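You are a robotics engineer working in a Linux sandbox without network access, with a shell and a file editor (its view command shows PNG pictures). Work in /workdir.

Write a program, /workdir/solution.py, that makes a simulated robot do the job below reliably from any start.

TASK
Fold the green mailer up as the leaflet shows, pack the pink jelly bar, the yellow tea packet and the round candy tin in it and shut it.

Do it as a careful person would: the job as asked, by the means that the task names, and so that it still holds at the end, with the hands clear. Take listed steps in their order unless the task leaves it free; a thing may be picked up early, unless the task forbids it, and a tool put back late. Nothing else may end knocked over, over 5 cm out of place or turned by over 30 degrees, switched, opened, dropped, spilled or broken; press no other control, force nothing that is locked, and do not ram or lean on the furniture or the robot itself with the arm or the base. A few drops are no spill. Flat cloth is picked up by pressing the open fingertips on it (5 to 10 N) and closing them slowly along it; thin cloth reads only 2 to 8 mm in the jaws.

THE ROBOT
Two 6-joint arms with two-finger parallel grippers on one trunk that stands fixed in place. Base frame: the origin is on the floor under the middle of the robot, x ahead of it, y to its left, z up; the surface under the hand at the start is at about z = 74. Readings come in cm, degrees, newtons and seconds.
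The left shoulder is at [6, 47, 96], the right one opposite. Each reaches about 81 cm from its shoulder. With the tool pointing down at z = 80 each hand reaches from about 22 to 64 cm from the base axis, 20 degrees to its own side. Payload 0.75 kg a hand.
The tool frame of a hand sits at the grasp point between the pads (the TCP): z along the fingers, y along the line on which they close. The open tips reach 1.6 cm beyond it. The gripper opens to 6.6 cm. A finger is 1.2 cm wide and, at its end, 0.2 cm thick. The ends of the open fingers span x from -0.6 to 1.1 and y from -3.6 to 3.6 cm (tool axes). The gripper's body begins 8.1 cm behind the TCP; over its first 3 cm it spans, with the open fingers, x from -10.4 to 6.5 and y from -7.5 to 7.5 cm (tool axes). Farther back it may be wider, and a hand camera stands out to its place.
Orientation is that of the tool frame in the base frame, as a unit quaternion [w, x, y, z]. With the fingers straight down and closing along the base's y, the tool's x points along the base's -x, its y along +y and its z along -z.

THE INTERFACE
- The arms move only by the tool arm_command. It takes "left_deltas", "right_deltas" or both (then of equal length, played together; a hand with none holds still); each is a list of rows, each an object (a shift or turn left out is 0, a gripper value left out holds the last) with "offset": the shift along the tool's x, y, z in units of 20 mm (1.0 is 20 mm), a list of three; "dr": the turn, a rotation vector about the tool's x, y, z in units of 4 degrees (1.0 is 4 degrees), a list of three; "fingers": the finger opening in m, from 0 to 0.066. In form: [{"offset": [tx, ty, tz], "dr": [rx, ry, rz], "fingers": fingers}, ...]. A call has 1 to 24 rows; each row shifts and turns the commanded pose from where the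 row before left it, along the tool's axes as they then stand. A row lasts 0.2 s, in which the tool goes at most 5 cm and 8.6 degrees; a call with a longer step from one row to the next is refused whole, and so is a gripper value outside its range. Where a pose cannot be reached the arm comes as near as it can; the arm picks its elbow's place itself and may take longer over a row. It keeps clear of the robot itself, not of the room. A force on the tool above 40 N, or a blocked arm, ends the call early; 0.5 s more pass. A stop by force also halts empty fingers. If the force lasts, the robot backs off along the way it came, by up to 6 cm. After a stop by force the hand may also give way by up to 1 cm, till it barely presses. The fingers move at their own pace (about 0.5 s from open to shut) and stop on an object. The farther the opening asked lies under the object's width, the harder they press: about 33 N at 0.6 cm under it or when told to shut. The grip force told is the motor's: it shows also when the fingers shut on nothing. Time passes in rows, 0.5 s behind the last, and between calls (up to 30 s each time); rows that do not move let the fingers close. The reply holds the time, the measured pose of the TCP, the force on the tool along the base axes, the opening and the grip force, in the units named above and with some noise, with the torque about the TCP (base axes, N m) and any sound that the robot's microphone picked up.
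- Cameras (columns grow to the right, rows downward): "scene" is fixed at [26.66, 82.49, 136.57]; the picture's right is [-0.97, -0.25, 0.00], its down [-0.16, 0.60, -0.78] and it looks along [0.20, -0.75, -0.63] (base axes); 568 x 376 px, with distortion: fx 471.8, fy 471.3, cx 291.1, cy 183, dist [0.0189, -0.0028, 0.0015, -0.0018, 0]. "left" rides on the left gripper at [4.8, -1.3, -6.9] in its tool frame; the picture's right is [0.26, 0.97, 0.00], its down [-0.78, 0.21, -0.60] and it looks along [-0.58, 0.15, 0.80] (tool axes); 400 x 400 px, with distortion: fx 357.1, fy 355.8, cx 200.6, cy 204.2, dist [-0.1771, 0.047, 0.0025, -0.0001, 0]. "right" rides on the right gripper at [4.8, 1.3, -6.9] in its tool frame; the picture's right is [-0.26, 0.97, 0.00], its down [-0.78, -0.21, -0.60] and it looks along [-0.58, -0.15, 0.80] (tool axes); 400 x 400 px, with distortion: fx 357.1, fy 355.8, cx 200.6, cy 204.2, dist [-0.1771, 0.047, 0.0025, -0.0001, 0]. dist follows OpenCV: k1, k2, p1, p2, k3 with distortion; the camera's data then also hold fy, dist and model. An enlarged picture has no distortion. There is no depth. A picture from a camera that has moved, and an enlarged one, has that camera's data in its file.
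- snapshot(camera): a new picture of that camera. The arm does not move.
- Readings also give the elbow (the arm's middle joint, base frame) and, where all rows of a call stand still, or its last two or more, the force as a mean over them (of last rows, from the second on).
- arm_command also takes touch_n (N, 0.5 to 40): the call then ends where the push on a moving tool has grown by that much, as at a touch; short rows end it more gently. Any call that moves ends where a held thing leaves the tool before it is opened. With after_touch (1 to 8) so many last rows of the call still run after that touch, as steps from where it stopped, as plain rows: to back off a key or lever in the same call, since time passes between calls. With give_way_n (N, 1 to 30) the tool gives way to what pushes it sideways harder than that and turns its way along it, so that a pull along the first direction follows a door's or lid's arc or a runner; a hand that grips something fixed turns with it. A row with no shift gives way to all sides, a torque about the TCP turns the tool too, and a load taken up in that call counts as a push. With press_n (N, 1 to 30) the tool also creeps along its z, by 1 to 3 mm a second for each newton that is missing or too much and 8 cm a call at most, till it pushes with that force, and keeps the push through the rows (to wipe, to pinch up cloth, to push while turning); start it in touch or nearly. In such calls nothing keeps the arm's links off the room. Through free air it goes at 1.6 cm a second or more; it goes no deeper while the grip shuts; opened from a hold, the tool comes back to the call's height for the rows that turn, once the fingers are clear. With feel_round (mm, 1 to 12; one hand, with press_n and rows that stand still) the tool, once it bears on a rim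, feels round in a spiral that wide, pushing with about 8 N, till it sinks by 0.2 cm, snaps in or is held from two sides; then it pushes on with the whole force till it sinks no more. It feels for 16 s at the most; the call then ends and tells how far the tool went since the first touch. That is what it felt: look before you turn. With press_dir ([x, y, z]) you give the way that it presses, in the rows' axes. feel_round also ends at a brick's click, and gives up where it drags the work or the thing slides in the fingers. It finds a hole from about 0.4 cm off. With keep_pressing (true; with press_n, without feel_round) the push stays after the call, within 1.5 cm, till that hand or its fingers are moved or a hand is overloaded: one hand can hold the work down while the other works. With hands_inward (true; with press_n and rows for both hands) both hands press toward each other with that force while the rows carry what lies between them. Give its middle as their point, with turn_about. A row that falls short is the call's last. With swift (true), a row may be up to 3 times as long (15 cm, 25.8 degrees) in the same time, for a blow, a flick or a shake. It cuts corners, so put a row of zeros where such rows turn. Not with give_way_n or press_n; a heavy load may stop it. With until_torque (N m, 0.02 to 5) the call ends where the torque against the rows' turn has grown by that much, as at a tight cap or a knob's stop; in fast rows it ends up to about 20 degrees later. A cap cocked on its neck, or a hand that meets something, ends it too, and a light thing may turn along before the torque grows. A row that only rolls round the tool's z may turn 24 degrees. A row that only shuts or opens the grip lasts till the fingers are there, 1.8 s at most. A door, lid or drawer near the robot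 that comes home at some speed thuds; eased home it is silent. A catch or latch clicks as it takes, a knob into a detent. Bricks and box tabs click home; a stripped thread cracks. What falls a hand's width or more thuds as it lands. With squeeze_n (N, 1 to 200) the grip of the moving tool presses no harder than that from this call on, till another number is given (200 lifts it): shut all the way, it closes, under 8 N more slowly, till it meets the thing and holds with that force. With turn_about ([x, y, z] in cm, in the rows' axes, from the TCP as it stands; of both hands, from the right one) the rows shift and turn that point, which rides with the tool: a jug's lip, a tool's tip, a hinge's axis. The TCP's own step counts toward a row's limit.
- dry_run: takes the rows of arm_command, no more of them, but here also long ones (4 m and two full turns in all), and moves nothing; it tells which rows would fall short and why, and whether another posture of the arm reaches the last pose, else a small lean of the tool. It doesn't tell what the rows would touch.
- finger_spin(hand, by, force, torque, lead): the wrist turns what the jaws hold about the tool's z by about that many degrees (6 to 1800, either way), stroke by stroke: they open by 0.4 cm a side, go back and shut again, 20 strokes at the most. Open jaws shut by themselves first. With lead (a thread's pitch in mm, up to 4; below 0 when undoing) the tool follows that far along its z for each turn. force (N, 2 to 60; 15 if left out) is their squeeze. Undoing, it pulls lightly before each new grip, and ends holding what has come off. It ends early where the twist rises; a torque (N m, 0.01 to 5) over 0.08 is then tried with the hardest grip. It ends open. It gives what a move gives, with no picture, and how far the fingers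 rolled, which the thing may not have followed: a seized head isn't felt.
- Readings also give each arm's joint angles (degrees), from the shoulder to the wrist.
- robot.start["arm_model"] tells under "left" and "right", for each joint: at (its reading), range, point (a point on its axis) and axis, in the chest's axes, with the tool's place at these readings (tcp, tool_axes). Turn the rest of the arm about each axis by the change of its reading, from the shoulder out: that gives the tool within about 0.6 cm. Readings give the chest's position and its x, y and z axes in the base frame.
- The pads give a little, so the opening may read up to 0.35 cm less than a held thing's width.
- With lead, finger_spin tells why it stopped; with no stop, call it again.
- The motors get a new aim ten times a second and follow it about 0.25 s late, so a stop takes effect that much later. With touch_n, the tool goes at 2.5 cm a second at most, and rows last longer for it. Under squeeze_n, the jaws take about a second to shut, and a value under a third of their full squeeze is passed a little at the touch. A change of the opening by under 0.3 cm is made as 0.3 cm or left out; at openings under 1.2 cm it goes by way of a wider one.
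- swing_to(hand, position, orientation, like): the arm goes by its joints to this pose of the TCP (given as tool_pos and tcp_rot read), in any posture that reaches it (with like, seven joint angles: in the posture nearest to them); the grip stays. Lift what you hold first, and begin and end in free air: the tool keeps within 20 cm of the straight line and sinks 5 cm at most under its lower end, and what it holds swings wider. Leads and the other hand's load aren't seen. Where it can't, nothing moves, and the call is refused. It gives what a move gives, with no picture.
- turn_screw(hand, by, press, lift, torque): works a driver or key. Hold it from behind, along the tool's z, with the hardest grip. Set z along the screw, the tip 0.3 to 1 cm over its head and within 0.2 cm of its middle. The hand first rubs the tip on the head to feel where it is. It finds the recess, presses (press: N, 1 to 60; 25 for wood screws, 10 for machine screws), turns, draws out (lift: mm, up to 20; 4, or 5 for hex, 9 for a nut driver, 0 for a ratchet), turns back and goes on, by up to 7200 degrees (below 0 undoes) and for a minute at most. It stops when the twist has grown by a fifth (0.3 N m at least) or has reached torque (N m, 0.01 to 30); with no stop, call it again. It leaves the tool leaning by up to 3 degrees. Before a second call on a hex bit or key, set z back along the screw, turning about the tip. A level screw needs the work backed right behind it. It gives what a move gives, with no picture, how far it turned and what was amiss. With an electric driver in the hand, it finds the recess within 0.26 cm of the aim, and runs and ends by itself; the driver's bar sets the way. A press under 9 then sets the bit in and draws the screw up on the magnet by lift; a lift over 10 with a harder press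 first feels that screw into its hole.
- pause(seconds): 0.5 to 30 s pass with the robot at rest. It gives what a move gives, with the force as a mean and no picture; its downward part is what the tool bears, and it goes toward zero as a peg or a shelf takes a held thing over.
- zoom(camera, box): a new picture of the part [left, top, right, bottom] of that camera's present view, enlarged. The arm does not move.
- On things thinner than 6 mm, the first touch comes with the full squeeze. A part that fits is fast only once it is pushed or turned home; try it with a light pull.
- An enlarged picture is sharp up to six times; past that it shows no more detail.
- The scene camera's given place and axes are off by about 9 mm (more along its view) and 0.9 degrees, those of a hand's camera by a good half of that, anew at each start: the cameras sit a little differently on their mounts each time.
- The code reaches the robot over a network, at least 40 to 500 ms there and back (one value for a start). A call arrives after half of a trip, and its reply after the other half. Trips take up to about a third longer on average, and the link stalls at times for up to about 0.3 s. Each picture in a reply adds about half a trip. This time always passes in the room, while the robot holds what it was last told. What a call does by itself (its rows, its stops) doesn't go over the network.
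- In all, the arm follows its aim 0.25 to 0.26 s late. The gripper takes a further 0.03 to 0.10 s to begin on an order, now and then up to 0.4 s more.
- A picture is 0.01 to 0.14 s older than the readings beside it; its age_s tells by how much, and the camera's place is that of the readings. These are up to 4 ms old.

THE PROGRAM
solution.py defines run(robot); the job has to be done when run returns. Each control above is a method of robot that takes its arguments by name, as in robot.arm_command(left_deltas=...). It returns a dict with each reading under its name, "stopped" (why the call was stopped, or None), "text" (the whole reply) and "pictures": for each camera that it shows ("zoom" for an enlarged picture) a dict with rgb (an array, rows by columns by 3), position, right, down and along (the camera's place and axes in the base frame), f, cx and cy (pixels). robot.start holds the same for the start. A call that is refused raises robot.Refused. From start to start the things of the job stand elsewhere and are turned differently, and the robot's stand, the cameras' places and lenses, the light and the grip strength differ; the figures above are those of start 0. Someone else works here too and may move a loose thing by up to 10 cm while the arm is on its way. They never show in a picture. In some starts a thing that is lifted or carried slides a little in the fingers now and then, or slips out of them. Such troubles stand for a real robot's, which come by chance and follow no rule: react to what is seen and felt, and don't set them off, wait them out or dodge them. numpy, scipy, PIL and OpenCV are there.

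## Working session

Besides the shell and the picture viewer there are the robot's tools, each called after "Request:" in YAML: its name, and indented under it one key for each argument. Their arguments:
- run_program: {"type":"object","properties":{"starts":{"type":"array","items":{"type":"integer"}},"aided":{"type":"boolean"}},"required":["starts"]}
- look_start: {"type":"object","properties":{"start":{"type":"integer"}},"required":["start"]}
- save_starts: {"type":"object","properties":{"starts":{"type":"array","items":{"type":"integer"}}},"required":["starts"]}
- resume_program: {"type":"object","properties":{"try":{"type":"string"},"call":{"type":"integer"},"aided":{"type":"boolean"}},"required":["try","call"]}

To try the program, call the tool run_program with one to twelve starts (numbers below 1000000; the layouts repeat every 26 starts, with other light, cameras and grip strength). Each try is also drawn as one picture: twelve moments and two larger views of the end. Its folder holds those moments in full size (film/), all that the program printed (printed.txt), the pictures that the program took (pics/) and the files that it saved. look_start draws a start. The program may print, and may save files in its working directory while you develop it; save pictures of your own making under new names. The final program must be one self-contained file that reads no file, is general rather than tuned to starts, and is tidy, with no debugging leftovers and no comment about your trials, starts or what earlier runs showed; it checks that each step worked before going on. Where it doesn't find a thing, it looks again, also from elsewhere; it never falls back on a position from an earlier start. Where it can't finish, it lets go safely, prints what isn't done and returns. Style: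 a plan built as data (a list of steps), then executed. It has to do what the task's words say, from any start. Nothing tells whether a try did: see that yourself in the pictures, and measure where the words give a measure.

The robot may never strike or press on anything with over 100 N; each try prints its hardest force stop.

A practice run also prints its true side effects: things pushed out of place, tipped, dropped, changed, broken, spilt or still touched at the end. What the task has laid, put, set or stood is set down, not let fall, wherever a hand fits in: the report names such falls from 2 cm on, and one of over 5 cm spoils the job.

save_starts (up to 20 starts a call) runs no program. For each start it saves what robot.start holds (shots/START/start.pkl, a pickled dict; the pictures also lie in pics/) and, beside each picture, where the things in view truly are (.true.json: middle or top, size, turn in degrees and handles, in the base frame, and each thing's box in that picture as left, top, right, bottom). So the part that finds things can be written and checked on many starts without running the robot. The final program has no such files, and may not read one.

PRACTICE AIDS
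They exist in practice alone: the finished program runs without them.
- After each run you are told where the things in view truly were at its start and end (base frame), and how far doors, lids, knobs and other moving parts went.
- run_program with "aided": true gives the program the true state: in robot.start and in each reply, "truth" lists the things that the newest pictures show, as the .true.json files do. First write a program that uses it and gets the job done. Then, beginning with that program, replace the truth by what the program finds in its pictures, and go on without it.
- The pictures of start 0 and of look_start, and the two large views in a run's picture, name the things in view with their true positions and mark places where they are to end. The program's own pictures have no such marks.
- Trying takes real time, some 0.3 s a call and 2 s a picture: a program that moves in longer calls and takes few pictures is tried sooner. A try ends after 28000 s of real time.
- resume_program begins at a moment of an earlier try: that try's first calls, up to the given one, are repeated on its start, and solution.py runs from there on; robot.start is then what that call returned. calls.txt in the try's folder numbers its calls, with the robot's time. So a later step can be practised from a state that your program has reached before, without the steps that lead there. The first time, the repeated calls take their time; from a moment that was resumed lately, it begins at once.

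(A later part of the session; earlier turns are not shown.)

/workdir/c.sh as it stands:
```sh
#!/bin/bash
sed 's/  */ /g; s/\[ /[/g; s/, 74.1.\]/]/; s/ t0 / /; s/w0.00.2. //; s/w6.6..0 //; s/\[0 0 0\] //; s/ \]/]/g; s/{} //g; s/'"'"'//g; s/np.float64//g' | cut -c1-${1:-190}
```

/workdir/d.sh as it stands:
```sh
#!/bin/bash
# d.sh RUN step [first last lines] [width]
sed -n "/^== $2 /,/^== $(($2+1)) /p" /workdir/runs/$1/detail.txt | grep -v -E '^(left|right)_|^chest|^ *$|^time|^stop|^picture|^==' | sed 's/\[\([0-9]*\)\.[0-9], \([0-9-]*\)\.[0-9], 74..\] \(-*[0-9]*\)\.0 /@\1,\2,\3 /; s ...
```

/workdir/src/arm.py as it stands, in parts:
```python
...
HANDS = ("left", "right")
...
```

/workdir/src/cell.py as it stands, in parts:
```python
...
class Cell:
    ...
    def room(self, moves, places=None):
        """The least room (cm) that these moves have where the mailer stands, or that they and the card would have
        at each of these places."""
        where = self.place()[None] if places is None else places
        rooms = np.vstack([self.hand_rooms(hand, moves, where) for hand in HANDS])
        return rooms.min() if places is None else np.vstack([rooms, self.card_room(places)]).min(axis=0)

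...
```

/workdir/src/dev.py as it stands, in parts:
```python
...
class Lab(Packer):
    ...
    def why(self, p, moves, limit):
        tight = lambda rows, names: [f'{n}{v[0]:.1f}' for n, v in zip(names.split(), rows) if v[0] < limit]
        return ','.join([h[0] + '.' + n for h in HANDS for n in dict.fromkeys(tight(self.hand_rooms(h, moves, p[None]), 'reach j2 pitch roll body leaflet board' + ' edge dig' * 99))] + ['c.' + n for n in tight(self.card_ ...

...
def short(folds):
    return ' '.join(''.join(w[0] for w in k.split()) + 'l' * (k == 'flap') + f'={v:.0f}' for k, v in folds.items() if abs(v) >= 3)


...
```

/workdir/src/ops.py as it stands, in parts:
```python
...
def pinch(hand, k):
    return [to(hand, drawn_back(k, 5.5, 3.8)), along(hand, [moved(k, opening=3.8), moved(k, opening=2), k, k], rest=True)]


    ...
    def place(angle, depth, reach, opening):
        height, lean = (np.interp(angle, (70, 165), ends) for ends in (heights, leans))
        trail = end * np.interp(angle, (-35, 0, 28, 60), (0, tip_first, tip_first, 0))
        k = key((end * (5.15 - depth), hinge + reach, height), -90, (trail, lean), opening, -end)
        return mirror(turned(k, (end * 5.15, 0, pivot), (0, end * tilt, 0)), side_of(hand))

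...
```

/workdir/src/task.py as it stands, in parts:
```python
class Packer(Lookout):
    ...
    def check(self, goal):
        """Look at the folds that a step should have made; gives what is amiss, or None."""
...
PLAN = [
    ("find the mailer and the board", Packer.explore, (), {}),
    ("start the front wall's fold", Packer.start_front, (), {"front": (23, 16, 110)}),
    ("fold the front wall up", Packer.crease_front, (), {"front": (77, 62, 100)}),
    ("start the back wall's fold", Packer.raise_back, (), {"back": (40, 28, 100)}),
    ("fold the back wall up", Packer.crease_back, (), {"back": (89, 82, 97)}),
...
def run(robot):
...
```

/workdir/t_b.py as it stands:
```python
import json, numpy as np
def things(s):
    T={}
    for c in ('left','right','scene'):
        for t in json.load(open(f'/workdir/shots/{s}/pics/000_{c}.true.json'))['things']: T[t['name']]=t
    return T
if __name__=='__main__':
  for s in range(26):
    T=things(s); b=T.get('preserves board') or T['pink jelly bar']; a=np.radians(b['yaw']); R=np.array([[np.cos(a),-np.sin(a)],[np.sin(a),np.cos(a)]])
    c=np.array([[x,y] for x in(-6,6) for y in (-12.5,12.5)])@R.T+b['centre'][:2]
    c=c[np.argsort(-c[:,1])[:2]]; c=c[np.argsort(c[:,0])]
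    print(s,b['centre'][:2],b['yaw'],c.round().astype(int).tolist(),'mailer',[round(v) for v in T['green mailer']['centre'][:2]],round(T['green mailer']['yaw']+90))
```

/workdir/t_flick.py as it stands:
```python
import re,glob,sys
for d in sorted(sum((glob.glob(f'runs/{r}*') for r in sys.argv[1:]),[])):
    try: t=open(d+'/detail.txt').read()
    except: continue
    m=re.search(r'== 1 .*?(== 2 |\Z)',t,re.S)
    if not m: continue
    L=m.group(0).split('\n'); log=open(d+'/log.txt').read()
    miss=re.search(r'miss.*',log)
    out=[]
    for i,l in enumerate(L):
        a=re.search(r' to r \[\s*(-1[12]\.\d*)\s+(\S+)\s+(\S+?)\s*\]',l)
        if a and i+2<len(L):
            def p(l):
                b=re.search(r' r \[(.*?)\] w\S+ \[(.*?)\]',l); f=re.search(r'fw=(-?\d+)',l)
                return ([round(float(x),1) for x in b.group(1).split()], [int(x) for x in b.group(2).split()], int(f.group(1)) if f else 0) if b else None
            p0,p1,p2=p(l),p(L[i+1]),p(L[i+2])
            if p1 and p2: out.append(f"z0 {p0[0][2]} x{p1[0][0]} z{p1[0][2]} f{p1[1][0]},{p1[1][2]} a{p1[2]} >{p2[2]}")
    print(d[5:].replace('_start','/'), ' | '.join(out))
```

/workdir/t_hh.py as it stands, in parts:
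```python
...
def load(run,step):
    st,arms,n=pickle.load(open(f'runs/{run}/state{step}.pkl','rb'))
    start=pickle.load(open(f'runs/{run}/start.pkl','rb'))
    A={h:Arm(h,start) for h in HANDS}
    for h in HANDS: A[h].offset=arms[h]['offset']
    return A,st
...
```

```bash
cd /workdir && diff <(sed -n '/^def flick_front/,/^def crease_front/p' old/src_062/ops.py) <(sed -n '/^def flick_front/,/^def crease_front/p' src/ops.py); diff <(sed -n '/def start_front/,/def crease_front/p' old/src_062/task.py) <(sed -n '/def start_front/,/def crease_front/p' src/task.py); python t_flick.py 062 | cut -c1-200
```

```text
4c4
<         radial = np.array([-cos(angle), 0, sin(angle)])
---
>         radial, onward = np.array([[-cos(angle), 0, sin(angle)], [sin(angle), 0, cos(angle)]])
6c6
<         return moved(k, (5.9 + out) * radial, -radial * push - UP * down)
---
>         return moved(k, (5.9 + out) * radial, -radial * push - UP * down + onward * min(angle / 5, 3.5) * (push > 0))
9,11c9,11
<             along("right", [at(0, 0.8, 0, down), at(0, 0, 2, down), at(0, 0, push / 2, down), at(0, 0, push, down / 2)], step=0.5),
<             along("right", [at(a, 0, np.interp(a, (20, 45), (push, 5))) for a in (0, 3, 6, 9, 12, 16, 20, *range(25, 66, 5))]),
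<             along("right", [at(65, 1.2), at(40, 2)])]
---
>             along("right", [at(0, 0.8, 0, down), at(0, 0, 3, down), at(0, 0, push / 2, down), at(0, 0, push, down / 2)], step=0.5),
>             along("right", [at(a, 0, np.interp(a, (30, 55), (push, 6))) for a in (0, 3, 6, 9, 12, 16, 20, *range(25, 56, 5))]),
>             along("right", [at(55, 1.2), at(35, 2)])]
2c2
<         push, down = ((10, 2), (8, 1.5), (12, 2), (9, 4))[self.attempt % 4]
---
>         push, down = ((13, 6), (14, 8), (12, 5))[self.attempt % 3]
10,11c10
<         self.press("left", HOLD_FLAT, 18)
<         self.follow("left", [moved(self.keys["left"], push=(-4, 0, -18))])
---
>         self.press("left", HOLD_FLAT, 22)
062/0 z0 1.7 x-10.9 z0.4 f-18,-2 a1 >0 | z0 1.6 x-11.0 z0.5 f-14,-2 a2 >6 | z0 1.5 x-10.7 z0.7 f-16,-2 a10 >58
062/1 z0 1.6 x-10.5 z0.3 f-21,0 a1 >0 | z0 1.6 x-8.8 z0.8 f1,-6 a0 >0 | z0 1.8 x-10.3 z0.5 f-22,-1 a3 >0 | z0 1.8 x-10.7 z0.2 f-19,-1 a0 >2 | z0 1.6 x-10.6 z0.4 f-20,-1 a4 >55
062/10 z0 1.5 x-10.7 z0.3 f-19,-2 a0 >0 | z0 1.7 x-10.9 z0.4 f-19,-1 a2 >16
062/21 z0 1.7 x-10.8 z0.3 f-22,-2 a0 >10 | z0 1.4 x-10.9 z0.3 f-17,-2 a11 >64
062/3 z0 1.5 x-11.0 z0.7 f-21,0 a3 >0 | z0 1.5 x-11.0 z0.4 f-12,-2 a0 >0 | z0 1.5 x-10.7 z0.5 f-20,-2 a2 >0 | z0 1.6 x-10.9 z0.6 f-18,0 a2 >0 | z0 1.6 x-10.9 z0.7 f-19,0 a3 >0 | z0 1.4 x-10.9 z0.5 f-1
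062/4 z0 1.5 x-10.8 z0.4 f-19,-2 a1 >0 | z0 1.6 x-10.9 z0.3 f-16,-2 a0 >59
062/6 z0 1.6 x-10.4 z0.3 f-16,-2 a0 >5 | z0 1.5 x-10.8 z0.2 f-9,-3 a5 >63
062/9 z0 1.6 x-8.2 z1.1 f-7,-3 a0 >0 | z0 1.3 x-10.9 z0.7 f-24,0 a4 >14 | z0 1.6 x-10.4 z0.5 f-22,-2 a17 >62
```

```bash
cd /workdir && for s in 10 28 31 38 39 43 48 49 50 51; do echo "# $s $(grep -o 'miss.*' runs/067_start$s/log.txt | head -1)"; sed -n '/^== 1 /,/^== 2 /p' runs/067_start$s/detail.txt | grep -A3 -E ' to r \[ *-1[12]\.' | grep -E ' (to|go|STOP.*) r \[' | sed -E 's/STOP.* r \[/STOP [/; s/^([0-9]+) [0-9.]+ /\1 /; s/w6[.0-9]*\/[0-9]* //; s/\[([0-9.]+), ([0-9.-]+), 74.[0-9]\] (-?[0-9]+).0/@\1,\2,\3/; s/  */ /g' | grep -v ' to r' | cut -c1-120; done
```

```text
# 10 miss [-0.1  0. ] 0.0
72 STOP [-11.74 -6.42 0.21] lag0.7 [ 4 6 -1] @35.3,18.0,-81 t0 
87 go r [-9.66 -6.36 0.54] lag1.4 [-22 -13 1] @36.2,19.4,-80 t0 fw=4 
88 go r [-6.51 -7.24 4. ] lag2.2 [-13 -16 0] @36.4,19.3,-78 t0 fw=10 
89 go r [-11.19 -6.33 4.57] lag0.3 [15 20 -6] @36.4,19.3,-78 t0 fw=10 
116 go r [-9.91 -6.35 0.5 ] lag1.1 [-14 -3 -2] @35.5,18.1,-78 t0 fw=13 
117 go r [-7.25 -6.77 4.39] lag1.2 [-20 -17 1] @35.6,18.0,-77 t0 fw=59 
118 go r [-11.3 -6.3 4.81] lag0.0 [16 18 -6] @35.6,18.0,-77 t0 fw=26 
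# 28 miss [-0.23  0.34] 0.3
72 go r [-9.95 -6.4 0.45] lag1.1 [-19 -8 -2] @37.7,17.2,-82 t0 fw=3 
73 go r [-6.6 -7.02 4.65] lag1.8 [-15 -18 2] @37.9,17.3,-82 t0 fw=10 
74 go r [-11.19 -6.3 4.78] lag0.1 [14 19 -6] @37.9,17.3,-82 t0 fw=10 
89 go r [-9.73 -6.23 0.82] lag1.4 [-21 -11 2] @38.5,17.9,-82 t0 fw=17 rbe=1 
90 go r [-7.3 -6.88 4.25] lag1.3 [-20 -18 1] @38.6,17.9,-82 t0 fw=58 rbe=1 
91 go r [-11.35 -6.28 4.8 ] lag0.0 [15 20 -5] @38.6,17.9,-82 t0 fw=26 rbe=1 
# 31 miss [ 0.34 -0.17] -0.3
74 STOP [-11.51 -6.43 0.31] lag0.5 [ 4 3 -1] @32.6,18.3,-70 t0 
89 STOP [-11.6 -6.62 0.24] lag0.6 [ 7 6 -2] @32.3,19.0,-70 t0 
104 go r [-10.03 -6.3 0.47] lag1.0 [-18 -4 -2] @32.8,20.3,-70 t0 fw=2 
105 go r [-6.56 -7.31 4.64] lag1.9 [-19 -15 2] @33.0,20.4,-70 t0 fw=15 
106 go r [-11.32 -6.41 4.71] lag0.2 [19 17 -6] @33.0,20.4,-70 t0 fw=15 
# 38 miss [-0.45  0.08] -0.0
73 STOP [-11.01 -6.49 0.36] lag0.2 [14 12 -3] @33.5,19.9,-75 t0 rwt=1 
88 STOP [-11.29 -6.52 0.33] lag0.3 [ 9 8 -1] @33.3,20.6,-75 t0 rwt=1 
115 go r [-10.02 -6.08 0.68] lag1.1 [-22 -11 -1] @34.5,20.0,-74 t0 fw=3 
116 go r [-6.48 -7.22 4.77] lag1.9 [-17 -17 3] @34.7,20.1,-73 t0 fw=13 
117 go r [-11.35 -6.21 4.68] lag0.2 [16 18 -7] @34.7,20.1,-73 t0 fw=13 
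145 go r [-9.59 -5.93 1. ] lag1.6 [-18 -6 0] @34.0,19.1,-74 t0 fw=19 
146 go r [-7.26 -6.87 4.32] lag1.3 [-18 -16 2] @34.0,19.0,-72 t0 fw=57 
147 go r [-11.36 -6.28 4.64] lag0.2 [15 16 -6] @34.0,19.0,-72 t0 fw=26 
# 39 miss [0.16 0.03] 0.3
85 go r [-9.75 -6.58 0.29] lag1.2 [-22 -11 -1] @33.5,20.1,-73 t0 fw=2 
86 go r [-6.59 -7.31 4.42] lag2.0 [-17 -17 2] @33.6,20.2,-73 t0 fw=8 
87 go r [-11.31 -6.26 4.69] lag0.1 [18 18 -5] @33.6,20.2,-73 t0 fw=8 
114 go r [-9.68 -6.48 0.42] lag1.3 [-24 -10 1] @32.5,20.0,-72 t0 fw=12 
115 go r [-7.46 -6.83 4.36] lag1.1 [-24 -18 1] @32.7,20.1,-72 t0 fw=54 
116 go r [-11.33 -6.28 4.56] lag0.3 [17 17 -6] @32.7,20.1,-72 t0 fw=24 
# 43 miss [ 0.31 -0.35] -0.6
90 go r [-9.92 -6.59 0.44] lag1.1 [-19 -7 -2] @34.4,20.3,-70 t0 fw=1 
91 go r [-7.04 -7.08 4.43] lag1.5 [-16 -14 3] @34.7,20.5,-71 t0 fw=15 
92 go r [-11.17 -6.33 4.94] lag0.2 [16 16 -6] @34.7,20.5,-71 t0 fw=15 
# 48 miss [ 0.16 -0.53] 0.3
96 go r [-9.97 -6.29 0.42] lag1.0 [-17 -5 -2] @33.3,14.8,-77 t0 fw=2 
97 go r [-6.63 -7.02 4.57] lag1.8 [-10 -9 1] @33.5,14.8,-77 t0 fw=15 
98 go r [-11.4 -6.35 4.68] lag0.2 [13 14 -7] @33.5,14.8,-77 t0 fw=15 
# 49 miss [ 0.38 -0.03] 0.5
72 STOP [-11.48 -6.46 0.33] lag0.4 [ 7 8 -1] @33.1,18.2,-77 t0 
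87 STOP [-11.89 -6.66 0.24] lag0.9 [13 13 1] @32.9,18.8,-77 t0 
102 go r [-10.09 -6.16 0.68] lag1.0 [-24 -14 1] @33.5,20.1,-77 t0 fw=4 
103 go r [-8.53 -6.35 4.02] lag1.1 [-22 -13 1] @33.6,20.1,-76 t0 fw=40 
104 go r [-11.39 -6.47 4.51] lag0.4 [16 19 -5] @33.6,20.1,-76 t0 fw=15 
# 50 miss [ 0.3  -0.14] 0.2
73 go r [-10.35 -6.35 0.78] lag0.9 [-18 -13 -1] @40.3,20.0,-93 t0 fw=4 
74 go r [-8.54 -6.54 4.27] lag0.9 [-21 -23 5] @40.6,20.0,-92 t0 fw=42 
75 go r [-11.31 -6.28 4.72] lag0.1 [11 25 -7] @40.6,20.0,-92 t0 fw=16 
# 51 miss [ 0.34 -0.28] -0.4
72 go r [-10.18 -6.13 0.72] lag1.0 [-21 -15 -1] @44.7,17.3,-94 t0 fw=6 
73 go r [-8.54 -6.66 3.85] lag1.3 [-20 -19 3] @44.7,17.3,-91 t0 fw=39 
74 go r [-11.42 -6.32 4.66] lag0.2 [12 23 -7] @44.7,17.3,-91 t0 fw=14 
101 STOP [-12.07 -6.84 0.09] lag1.1 [-1 -2 3] @43.6,16.8,-95 t0 fw=12 
116 go r [-12.01 -6.7 0.07] lag1.0 [-23 -14 7] @43.6,17.3,-95 t0 fw=12 
117 STOP [-11.45 -6.57 0.5 ] lag5.6 [3 8 0] @43.8,17.3,-94 t0 fw=13 
144 go r [-10.19 -6.21 0.57] lag0.9 [-16 -7 0] @44.3,16.6,-95 t0 fw=18 
145 go r [-6.77 -7.22 4.11] lag1.9 [-17 -24 3] @44.4,16.7,-95 t0 fw=68 
146 go r [-11.27 -6.31 4.65] lag0.2 [11 23 -6] @44.4,16.7,-95 t0 fw=33 
```

```bash
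cd /workdir && for s in 31 50; do echo "# $s"; grep found runs/067_start$s/log.txt; ./d.sh 067_start$s 6 1 16 190; done; grep -A3 -- '^--- 257 ' runs/067_start31/text.txt | cut -c1-600;  grep -A30 -- '^--- 257 ' runs/067_start31/text.txt | grep -i -E 'reach|joint' | head -4 | cut -c1-400
```

```text
# 31
found [34.14 18.23 31.02] 17.25 60.0 [ 34.  -18.5] [-0.   0.1 -0.3 -1.  -1.  -2.6] [ 0.1  0.4 -0.3 -0.3 -0.8  2.3]
spot [49. 10.5 -16.] 0.6 r.leaflet0.6,r.board0.6,c.board0.6
drag [48.19 2.43 15.27] -> [45. 3. 26.]
247 dragged r [-5.26 -4.15 2.88] lag0.1 w0.21/23 [-16 -3 2] @44,3,-64 bw=86 fw=86 lbe=87 lfe=90 rbe=-26 
248 go r [-5.32 -7.33 7.26] lag0.1 w3.40/0 [20 3 -7] @45,3,-62 bw=86 fw=66 lfe=90 rbe=-26 tf=-1 
252 LOOK rl m0 [45.5 3.5 27.8] f=67 b=86 lfe=91 lbe=88 lw=11 rbe=-30 rw=-12 miss [-0.03 -0.13] 0.1 true 
253 to l [-8.25 5.96 7.18] lag0.2 w3.80/0 [-1 11 2] @45,3,-62 bw=86 fw=66 lbe=87 lfe=90 llw=11 tf=-1 
254 go l [-6.68 2.01 3.53] lag0.2 w0.23/23 [1 3 2] @45,4,-62 bw=86 fw=66 lbe=87 lfe=90 llw=11 
256 LOOK r m0 [45.7 3.7 28.4] f=68 b=86 lfe=86 lbe=83 lw=11 rbe=-30 rw=-8 miss [0.1 -0.07] 0.4 true lfe=90 lbe=87
257 STOP a hand fell short l [-6.27 2.05 3.78] lag0.7 w0.23/23 [-3 4 -6] @45,4,-61 bw=86 fw=80 lbe=87 lfe=90 llw=11 
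 0.0, -2.2]
left joints allow a turn about the tools z of: [330.0, -10.0]
TROUBLE Stopped(a hand fell short)
260 REACH left [39.98 24.01 103.5] Stopped(a hand fell short)
266 LOOK lr m0 [45.5 3.7 28.9] f=67 b=86 lfe=90 lbe=88 lw=9 rbe=-29 rw=-4 miss [-0.11 -0.12] 0.2 true 
spot [49. 9. -16.] 0.3 r.leaflet0.3,r.board0.6,c.board0.3
267 to l [-8.29 6.03 7.09] lag0.3 w3.80/0 [0 0 2] @45,4,-61 bw=85 fw=66 lbe=87 lfe=90 llw=11 tf=-1 
# 50
found [43.53 17.29 10.62] 26.25 69.5 [46.5 -9. ] [ 0.8 -0.  -0.1 -2.5 -0.8 -0.4] [ 1.   0.4 -0.5 -2.2 -1.3 -3. ]
spot [52. 18. -36.] 0.4 r.j20.9,r.pitch0.4,r.board0.4
drag [39.42 20.33 -5.85] -> [40. 19.5 0.]
210 dragged r [-5.45 -4.46 2.71] lag0.1 w0.20/34 [10 18 2] @39,20,-90 bw=84 fw=86 lbe=91 lfe=88 rbe=-24 
211 go r [-5.68 -7.4 7.19] lag0.2 w3.39/0 [13 22 -6] @40,20,-88 bw=84 fw=68 lfe=88 rbe=-24 tf=-1 
215 LOOK rl m0 [40.4 19.8 2.] f=69 b=84 lfe=91 lbe=92 lw=8 rbe=-26 miss [-0.02 -0.12] -0.2 true 
215 REACH left [31.63 26.35 82.71] Trouble(the left hand does not reach)
TROUBLE Trouble(the left hand does not reach)
220 LOOK lr m0 [40.4 19.8 2.] f=68 b=83 lfe=91 lbe=92 lw=9 rbe=-26 miss [-0. -0.12] -0.2 true 
spot [49. 19.5 -34.] 0.2 r.pitch0.2
221 to r [-7.83 -7.52 6.91] lag0.2 w3.78/0 [2 6 -1] @40,20,-88 bw=84 fw=68 lfe=88 rbe=-24 tf=-1 
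222 go r [-6.34 -4.58 2.43] lag0.3 w0.17/33 [-5 -9 1] @39,20,-88 bw=84 fw=68 lbe=91 lfe=88 rbe=-24 
224 LOOK l m0 [40.2 19.7 1.9] f=68 b=84 lfe=89 lbe=92 lw=11 rbe=-26 miss [-0.05 -0.21] 0.4 true 
drag [40.18 19.72 1.92] -> [42. 21. 16.]
225 dragged r [-6.12 -4.47 2.55] lag0.1 w0.17/34 [-5 -5 3] @41,21,-74 bw=84 fw=68 lbe=91 lfe=88 rbe=-24 
226 go r [-7.75 -7.36 6.54] lag0.3 w3.39/0 [17 15 -7] @41,21,-74 bw=84 fw=68 lfe=88 rbe=-24 tf=-1 
230 LOOK rl m0 [41.8 21.1 16.3] f=69 b=83 lfe=91 lbe=93 lw=8 rbe=-26 miss [-0.05 -0.08] 0.1 true 
--- 257 arm_command {'left_deltas': 10} None 
time: 597.0
left_tool_pos: [38.69, 3.24, 79.4]
left_tcp_rot: [0.365, 0.518, 0.764, -0.121]
left_joint angles: [53.5, 35.0, 0.0, 107.3, -174.3, 7.5, 159.3]
left hand out of reach, approached as far as the arm can: row 6 (row 6: joint 4 at its end (1 is at the shoulder); short by 0.2 cm and 3.0 degrees)
right_joint angles: [34.7, 16.0, 0.0, 73.2, 9.7, 81.6, -64.1]
left joints allow a turn about the tool's z of: [330.0, -10.0]
```

```bash
cd /workdir && cat > t_k3.py <<'E'
"""python t_k3.py RUN_startN STEP [LAST]: kinematic run from a saved state"""
import os
os.environ['OMP_NUM_THREADS']='1'
from t_kin import *
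class T(Kin):
    loud=True
    def spot(s,moves,*a):
        p,r=super().spot(moves,*a)
        if s.loud: print('  spot',sys._getframe(1).f_code.co_name,sys._getframe(2).f_code.co_name,s.place().round(),'->',p,round(r,1),s.why(p,moves,min(r+.5,1)))
        return p,r
    def take(s,h,k,*a):
        if s.loud: print('  take',h,k[:6].round(1),round(s.room(pinch(h,k)),1))
        super().take(h,k,*a)
    def drag(s,place,*a):
        if s.loud: print('  drag',s.place().round(),place,a)
        super().drag(place,*a)
    def let_all_go(s):
        print('TROUBLE',sys.exc_info()[1],[f.name for f in traceback.extract_tb(sys.exc_info()[2])][1:])
        super().let_all_go()
def restore(run,step,cls=T):
    lay=int(run.split('start')[1])%26
    c=cls(lay,np.random.default_rng(0)); c.T=things(lay)
    state,arms,_=pickle.load(open(f'runs/{run}/state{step}.pkl','rb'))
    c.__dict__.update(state)
    for h in HANDS: c.arms[h].__dict__.update(arms[h])
    return c
def go(c,first,last):
    for c.number in range(first,last+1):
        words,step,args,goal=PLAN[c.number]; c.low=None; print('==',c.number,words)
        for c.attempt in range(3):
            try: getattr(c,step.__name__)(*args); goal and c.check(goal); break
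            except Trouble as e: c.let_all_go()
        if c.low: print('low',c.low)
if __name__=='__main__':
    c=restore(sys.argv[1],int(sys.argv[2])); print('front_rest',c.front_rest,c.holder,short(c.folds))
    go(c,int(sys.argv[2]),int(sys.argv[-1]))
E
python t_k3.py 067_start50 6 > /tmp/a.txt 2>&1 & python t_k3.py 067_start43 7 > /tmp/b.txt 2>&1; wait; cat /tmp/a.txt /tmp/b.txt | cut -c1-170; ./d.sh 067_start43 7 1 14 170
```

```text
front_rest 65.11273789489832 right f=88 b=83 lfe=91 lbe=93 lw=11 rfe=-3 rbe=-21
== 6 fold the right ears in
  spot hold work [39. 20. -6.] -> [ 52.  18. -36.] 0.4 r.pitch0.4,r.board0.4
  spot make_room hold [39. 20. -6.] -> [42. 21. 10.] 2.2 
  spot best_place bring [39. 20. -6.] -> [40.  19.5  0. ] 1.6 
  drag [39. 20. -6.] [40.  19.5  0. ] (['right'],)
  take left [ -5.3   2.    4.  -91.   -1.9  44. ] 7.4
  spot best_place bring [40. 19.  0.] -> [37.  19.5 -6. ] 0.7 r.pitch0.7,r.body0.8
  drag [40. 19.  0.] [37.  19.5 -6. ] (['left'],)
front_rest 64.6215411277167 left f=85 b=83 lfe=86 lbe=84 lw=11 rfe=94 rbe=95
== 7 start the right side wall's fold
  spot best_place hold [46. -7.  5.] -> [ 31.  -6. -30.] -0.6 l.reach-0.1,c.body-0.6,c.board-0.6
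  spot hold start_side [46. -7.  5.] -> [ 31.  -6. -30.] -0.6 l.roll-0.3,c.body-0.6,c.board-0.6
  spot best_place bring [46. -7.  5.] -> [ 37.  -6. -26.] -1.5 l.reach-1.3,l.j2-1.1,c.board-1.5
  drag [46. -7.  5.] [ 37.  -6. -26.] (['left'],)
TROUBLE left does not reach ['start_side', 'play', 'play', 'follow', 'play']
  spot hold start_side [ 37.  -6. -26.] -> [ 31.  -6. -30.] -0.6 l.reach-0.4,c.body-0.6,c.board-0.6
  spot make_room hold [ 37.  -6. -26.] -> [ 37.  -6. -26.] 2.3 c.board-1.5
  take left [ -6.6   2.    3.7 -98.7 -16.9  44.9] 2.3
  spot best_place bring [ 37.  -6. -26.] -> [ 31.  -6. -30.] -0.6 l.reach-0.4,c.body-0.6,c.board-0.6
  drag [ 37.  -6. -26.] [ 31.  -6. -30.] (['left'],)
low (7, np.float64(-1.3), 'l.reach-1.3,l.j2-1.1,c.board-1.5')
spot [31. -6. -30.] -0.6 l.reach-0.1,l.body0.4,c.body-0.6,c.board-0.6
spot [31. -6. -30.] -0.6 l.reach0.4,l.roll-0.3,l.body0.2,c.body-0.6,c.board-0.6
278 go l [-6.61 1.39 3.65] lag0.2 w0.22/30 [3 -10 -6] @45,-7,-84 bw=83 fw=65 lbe=87 lfe=90 llw=10 rbe=92 rfe=90 
spot [37. -6. -26.] -1.5 l.reach-1.3,l.j2-1.1,c.board-1.5
drag [45.59 -7.32 5.46] -> [37. -6. -26.]
279 dragged l [-6.87 1.48 3.64] lag0.2 w0.24/30 [0 0 2] @37,-6,-114 bw=83 fw=64 lbe=87 lfe=90 llw=10 rbe=92 rfe=90 
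282 LOOK r m0 [37.6 -6.3 -24.4] f=64 b=83 lfe=86 lbe=86 lw=8 rfe=92 rbe=94 ro=3 miss [0.03 0.04] 0.8 true lfe=90 ro=3
TROUBLE Trouble(the left hand does not reach)
287 LOOK lr m0 [37.5 -6.5 -24.8] f=64 b=83 lfe=91 lbe=88 lw=11 rfe=95 rbe=98 miss [0.04 -0.13] -0.2 true rbe=92 rfe=90
spot [32. -6. -34.] -0.7 l.roll0.6,c.body-0.7,c.board-0.6
289 to l [-8.44 5.71 7.2] lag0.2 w3.76/0 [0 -2 2] @37,-6,-114 bw=83 fw=64 lbe=87 lfe=90 llw=10 rbe=92 rfe=90 
290 go l [-6.74 1.9 3.51] lag0.2 w0.22/30 [-1 0 0] @37,-5,-114 bw=83 fw=64 lbe=87 lfe=90 llw=10 rbe=92 rfe=90 
292 LOOK r m0 [37.7 -6.3 -24.6] f=64 b=83 lfe=88 lbe=83 lw=12 rfe=92 rbe=95 miss [0.06 0.] 0.5 true lbe=87 rbe=92
spot [32. -6. -34.] -0.7 l.roll0.5,c.body-0.7,c.board-0.6
```

```bash
cd /workdir && grep found runs/067_start43/log.txt; for st in 4 5 6; do ./d.sh 067_start43 $st 1 60 130 | grep -E '^(spot|drag)'; echo; done; for st in 4 5 ; do ./d.sh 067_start31 $st 1 60 130 | grep -E '^(spot|drag)'; echo; done; python t_k3.py 067_start43 5 6 | cut -c1-150; diff old/src_062/cell.py src/cell.py
```

```text
found [32.51 20.85 26.43] 21.25 62.0 [39.5 -9. ] [ 0.6  0.2 -0.3 -3.2 -1.   0.2] [-0.3  0.2  0.1 -0.5  0.2 -1.8]
spot [33. 21. -10.] 0.9 r.pitch0.9,r.board0.9
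spot [33. 21. -10.] 0.9 r.pitch0.9,r.board0.9
spot [43. -3. 24.] -1.9 r.roll-0.5,r.board-1.3,c.board-1.5
drag [34.16 18.71 16.83] -> [43. -3. 24.]
spot [43.16 -3.03 24.36] -1.5 r.board-1.0,c.board-1.5
spot [43.24 -3.08 24.42] -1.5 l.body0.8,r.board-1.0,c.board-1.5
spot [43.09 -3.08 24.47] -1.5 r.board-1.0,c.board-1.5

spot [47. -7.5 20.] 0.1 l.pitch0.2,l.board0.2,r.roll0.2,r.board0.1,c.board0.7
spot [45. -7.5 26.] -0.0 r.roll-0.0,r.board0.3,c.board-0.0
spot [45. -7.5 26.] -0.0 r.roll-0.0,r.board0.3,c.board-0.0
spot [44. -6. 26.] -0.8 l.board-0.8,r.roll-0.1,r.board-0.6,c.board-0.4
drag [43.18 -3.63 25.44] -> [44. -6. 26.]
spot [47. -7.5 16.] 0.3 l.board0.4,r.board0.3
drag [44.28 -6. 26.3] -> [47. -7.5 16.]

spot [48. -7.5 -6.] -0.6 l.board0.1,r.leaflet0.2,r.board-0.6,c.board-0.5
spot [47.32 -7.89 15.57] -0.6 l.pitch0.4,l.board-0.6,c.board0.9
spot [47.32 -7.89 15.57] -0.6 l.pitch0.4,l.board-0.6,r.board-0.3,c.board0.9
spot [45. -7.5 4.] -0.3 l.board0.8,r.leaflet-0.2,r.board-0.3,c.board0.1
drag [48.16 -7.17 17.52] -> [45. -7.5 4.]

spot [40. 6. 20.] 0.3 r.reach0.4,r.board0.4,c.board0.7
drag [33.6 18.77 13.03] -> [40. 6. 20.]
drag [40.14 6.41 20.6] -> [42. 1.5 20.]

drag [42.28 1.14 21.4] -> [48. 3. 16.]

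front_rest 61.8885671794472 None f=62 b=90 lbe=-25 lw=12 rbe=-26 rw=3
== 5 fold the left ears in
  spot hold work [43. -4. 26.] -> [47.  -7.5 20. ] 0.1 l.pitch0.2,l.board0.2,r.roll0.2,r.board0.1
  spot make_room hold [43. -4. 26.] -> [45.  -7.5 26. ] -0.0 r.roll-0.0,r.board0.3,c.board-0.0
  spot make_room hold [43. -4. 26.] -> [45.  -7.5 26. ] -0.0 r.roll-0.0,r.board0.3,c.board-0.0
  take left [ -6.4   4.5   2.5 -98.9 -24.2  36.3] 0.7
  spot best_place bring [43. -4. 26.] -> [44. -6. 26.] -0.8 l.board-0.8,r.board-0.6,c.board-0.4
  drag [43. -4. 26.] [44. -6. 26.] (['left'],)
  take right [ -6.4  -4.5   2.5  98.9 -24.2 -36.3] -0.6
  spot best_place bring [44. -6. 26.] -> [48.  -7.5 16. ] 0.3 l.board0.3,r.board0.3
  drag [44. -6. 26.] [48.  -7.5 16. ] (['right'],)
low (5, np.float64(-0.8), 'l.board-0.8,c.board-0.4')
== 6 fold the right ears in
  spot hold work [48. -8. 16.] -> [49.  -7.5 -6. ] -0.5 r.leaflet-0.1,r.board-0.5,c.board-0.4
  spot make_room hold [48. -8. 16.] -> [48.  -7.5 16. ] -0.6 l.board-0.6
  spot best_place bring [48. -8. 16.] -> [48.  -7.5 16. ] -0.6 l.board-0.6
  take left [ -5.4   2.    4.  -91.2  -2.4  44. ] 0.7
  spot best_place bring [48. -7. 16.] -> [46.  -7.5  4. ] -0.2 r.leaflet-0.2,r.board-0.1,c.board0.2
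  drag [48. -7. 16.] [46.  -7.5  4. ] (['left'],)
low (6, np.float64(-0.2), 'r.leaflet-0.2,r.board-0.1')
227a228
>         turn = np.where(flips, -12, 170 - np.abs(rolls).max(axis=2))
229c230
<                          (170 - np.abs(rolls).max(axis=2)) * np.sin(np.radians(q[..., 4])) / 2 * ~flips - flips]).min(axis=2)
---
>                          np.where(turn > 0, turn * np.sin(np.radians(q[..., 4])) / 2, turn / 3)]).min(axis=2)
261c262,263
<             rooms += list(self.joint_rooms(hand, standing(ways) @ key_pose(k)) + 0.7)
---
>             joints = self.joint_rooms(hand, standing(ways) @ key_pose(k))
>             rooms += list(joints + np.minimum(0.7 + 2 * joints, 0.7))
```

```bash
cd /workdir && for s in 28 48 10 49; do echo "# $s"; ./d.sh 067_start$s 7 1 30 150 | grep -v -E 'LOOK|park' | sed -E 's/lbe=[0-9]* |lfe=[0-9]* |llw=[0-9]* |rbe=[0-9]* |rfe=[0-9]* ?//g'; done
```

```text
# 28
240 go l [-6.21 1.63 3.73] lag0.2 w0.22/25 [5 -2 -5] @38,16,-92 bw=85 fw=75 
spot [38.33 16.78 -1.54] -2.2 l.roll-2.2
242 go l [-6.45 -6.81 10.69] lag0.5 w0.22/24 [-6 16 6] [38.0, 11.6, 81.2] -93.0 t58 bw=85 fw=75 row=58 
243 go l [-6.21 1.74 3.83] lag0.2 w0.22/24 [3 -4 7] @38,16,-95 t1 bw=85 fw=75 low=1 row=25 
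244 go l [-6.24 1.84 3.69] lag0.3 w0.22/25 [0 -1 0] @38,16,-95 bw=84 fw=74 row=24 
TROUBLE Trouble(the right outer panel stands at 0 degrees)
# 48
266 go l [-6.26 1.45 3.82] lag0.2 w0.24/33 [8 -4 -6] @39,12,-93 bw=81 fw=74 
spot [39.58 12.08 -2.26] -0.5 l.roll-0.5
268 go l [-6.16 -6.86 10.67] lag0.4 w0.24/33 [-10 18 3] [39.6, 7.9, 81.2] -93.0 t58 bw=81 fw=75 row=58 
269 go l [-6.46 1.19 3.98] lag0.4 w0.24/33 [1 -4 7] @39,11,-94 t2 bw=81 fw=73 low=2 row=25 
270 go l [-6.39 1.42 3.76] lag0.1 w0.24/32 [-1 -1 2] @39,11,-94 bw=81 fw=73 row=24 
TROUBLE Trouble(the right outer panel stands at 3 degrees)
# 10
265 go l [-5.99 1.85 3.83] lag0.1 w0.23/33 [9 -2 -5] @45,12,-98 bw=84 fw=75 
266 go l [-5.81 -6.66 11.05] lag0.5 w0.23/33 [-11 15 8] [45.4, 7.7, 81.2] -99.0 t58 bw=84 fw=76 row=58 tf=-1 
267 go l [-6.13 1.71 3.85] lag0.1 w0.23/34 [1 -2 7] @45,11,-101 t1 bw=84 fw=75 row=25 
268 go l [-6.14 1.97 3.55] lag0.3 w0.21/34 [3 0 -1] @45,11,-100 bw=84 fw=74 
# 49
308 go l [-6.29 1.58 3.94] lag0.1 w0.22/31 [3 2 -3] @45,22,-119 bw=81 fw=72 
309 go l [-6.14 -6.82 10.69] lag0.3 w0.22/31 [-13 7 5] [43.5, 18.6, 81.3] -119.0 t59 bw=81 fw=73 row=59 
310 go l [-6.29 1.56 3.97] lag0.1 w0.22/31 [-11 -5 6] @45,22,-120 t1 bw=81 fw=72 low=1 row=26 
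311 go l [-6.23 1.65 3.85] lag0.1 w0.22/31 [-8 -4 2] @45,22,-120 bw=81 fw=71 row=25 
```

```bash
cd /workdir && for s in 28 48; do ./d.sh 067_start$s 7 1 30 200 | grep LOOK; done; cat src/fit.py | sed -n '/^def fit_mailer/,$p'; cat looklib.py | head -40
```

```text
247 LOOK r m0 [38. 16.6 -4.1] f=75 b=85 lfe=87 lbe=86 lw=11 rfe=91 rbe=91 miss [-0.01 0.13] 0.4 true lbe=90 rfe=87 rbe=87 ro=24
252 LOOK lr m0 [37.9 16.5 -4.1] f=72 b=85 lfe=92 lbe=91 lw=11 rfe=91 rbe=90 ro=23 miss [-0.07 0.05] 0.6 true rfe=87 rbe=87
273 LOOK r m0 [39.5 11.3 -4.2] f=74 b=82 lfe=89 lbe=89 lw=12 rfe=89 rbe=91 ro=3 miss [0.1 0.14] -0.5 true rfe=86 rbe=88 ro=24
278 LOOK lr m0 [39.4 11.1 -4.1] f=71 b=81 lfe=96 lbe=93 lw=9 li=-3 rfe=93 rbe=92 ro=26 ri=-3 miss [0.02 -0.14] -0.4 true lfe=90 rfe=86 rbe=88 li=3
def fit_mailer(sights, likely, loose, fixed):
    """The state that best explains the views, and its misfit. The search begins at each of the likely states;
    where none fits, it tries other places, and then lets every fold be loose."""
    def fit(state, loose):
        state = refine_mailer(sights, scan_mailer(sights, state, likely, loose, fixed), fixed)
        score = total_score(sights, state, range(len(NAMES))) - sum(surprise(name, state[k], likely) for name, k in FOLDS.items())
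        return score, np.mean([sight.misfit(state_frames(state)) for sight in sights]), state

    def best(fits):
        return max(fits, key=lambda fit: fit[0])

    found = best(fit(state, loose) for state in likely)
    if found[1] > 4:
        found = best([found] + [fit(search_place(sights, state), loose) for state in likely])
    if found[1] > 6:
        found = best([found, fit(search_place(sights, found[2]), FOLDS)])
    return found[2], found[1]
exec(''.join(open(f'/workdir/src/{n}.py').read() for n in ['arm','model','motion','cell','vision','fit','look','ops','task','dev']))
import pickle,glob
from PIL import Image
np.set_printoptions(precision=2,suppress=True,linewidth=170)
def stream(f):
    with open(f,'rb') as h:
        while True:
            try: yield pickle.load(h)
            except EOFError: return
class Dummy:
    Refused=RuntimeError
    def __init__(s,start): s.start=start
def packer(run):
    c=Packer(Dummy(pickle.load(open(f'/workdir/runs/{run}/start.pkl','rb'))))
    st,arms,_=pickle.load(open(f'/workdir/runs/{run}/state1.pkl','rb'))
    c.__dict__.update(st)
    for h in HANDS: c.arms[h].offset=arms[h]['offset']
    return c
def setup(c,L):
    views=[]
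    for h,raw in L['raws'].items():
        for a in HANDS: c.arms[a].read(raw); c.arms[a].opening=c.arms[a].width
        c.robot.snapshot=lambda camera: raw
        views.append(c.shot(h))
    c.box,c.folds,c.staying,c.holder,c.by_side,c.keys=L['box'].copy(),dict(L['folds']),set(L['staying']),L['holder'],L['by_side'],dict(L['keys'])
    return views
def true_of(L):
    return L['shift']@fine_box(L['truth']), {TRUTHNAME[k]:v for k,v in angles(L['truth']).items()}
def outline(view,frames,s=1,col=(255,0,0),im=None):
    if im is None: im=cv2.resize(view.rgb,None,fx=s,fy=s,interpolation=cv2.INTER_CUBIC).copy()
    for n in NAMES:
        P=apply(frames[n],np.insert(np.array(PANELS[n][3]),2,CARD/2,axis=1))
        P=np.vstack([np.linspace(a,b,max(int(np.linalg.norm(a-b)*3),2)) for a,b in zip(P,np.roll(P,-1,axis=0))])
        px=view.project(P); d,_=cast(frames,view.pose[:3,3],view.rays(px))
        own=(P-view.pose[:3,3])@view.pose[:3,2]
        for p in px[d>own-0.8]: cv2.circle(im,tuple(np.round((p+.5)*s-.5).astype(int)),0,col,-1)
    return im
def sheet(ims,cols,path='/workdir/v/a.png'):
    h=max(i.shape[0] for i in ims);w=max(i.shape[1] for i in ims)
    W=np.zeros((h*((len(ims)+cols-1)//cols),w*cols,3),np.uint8)
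```

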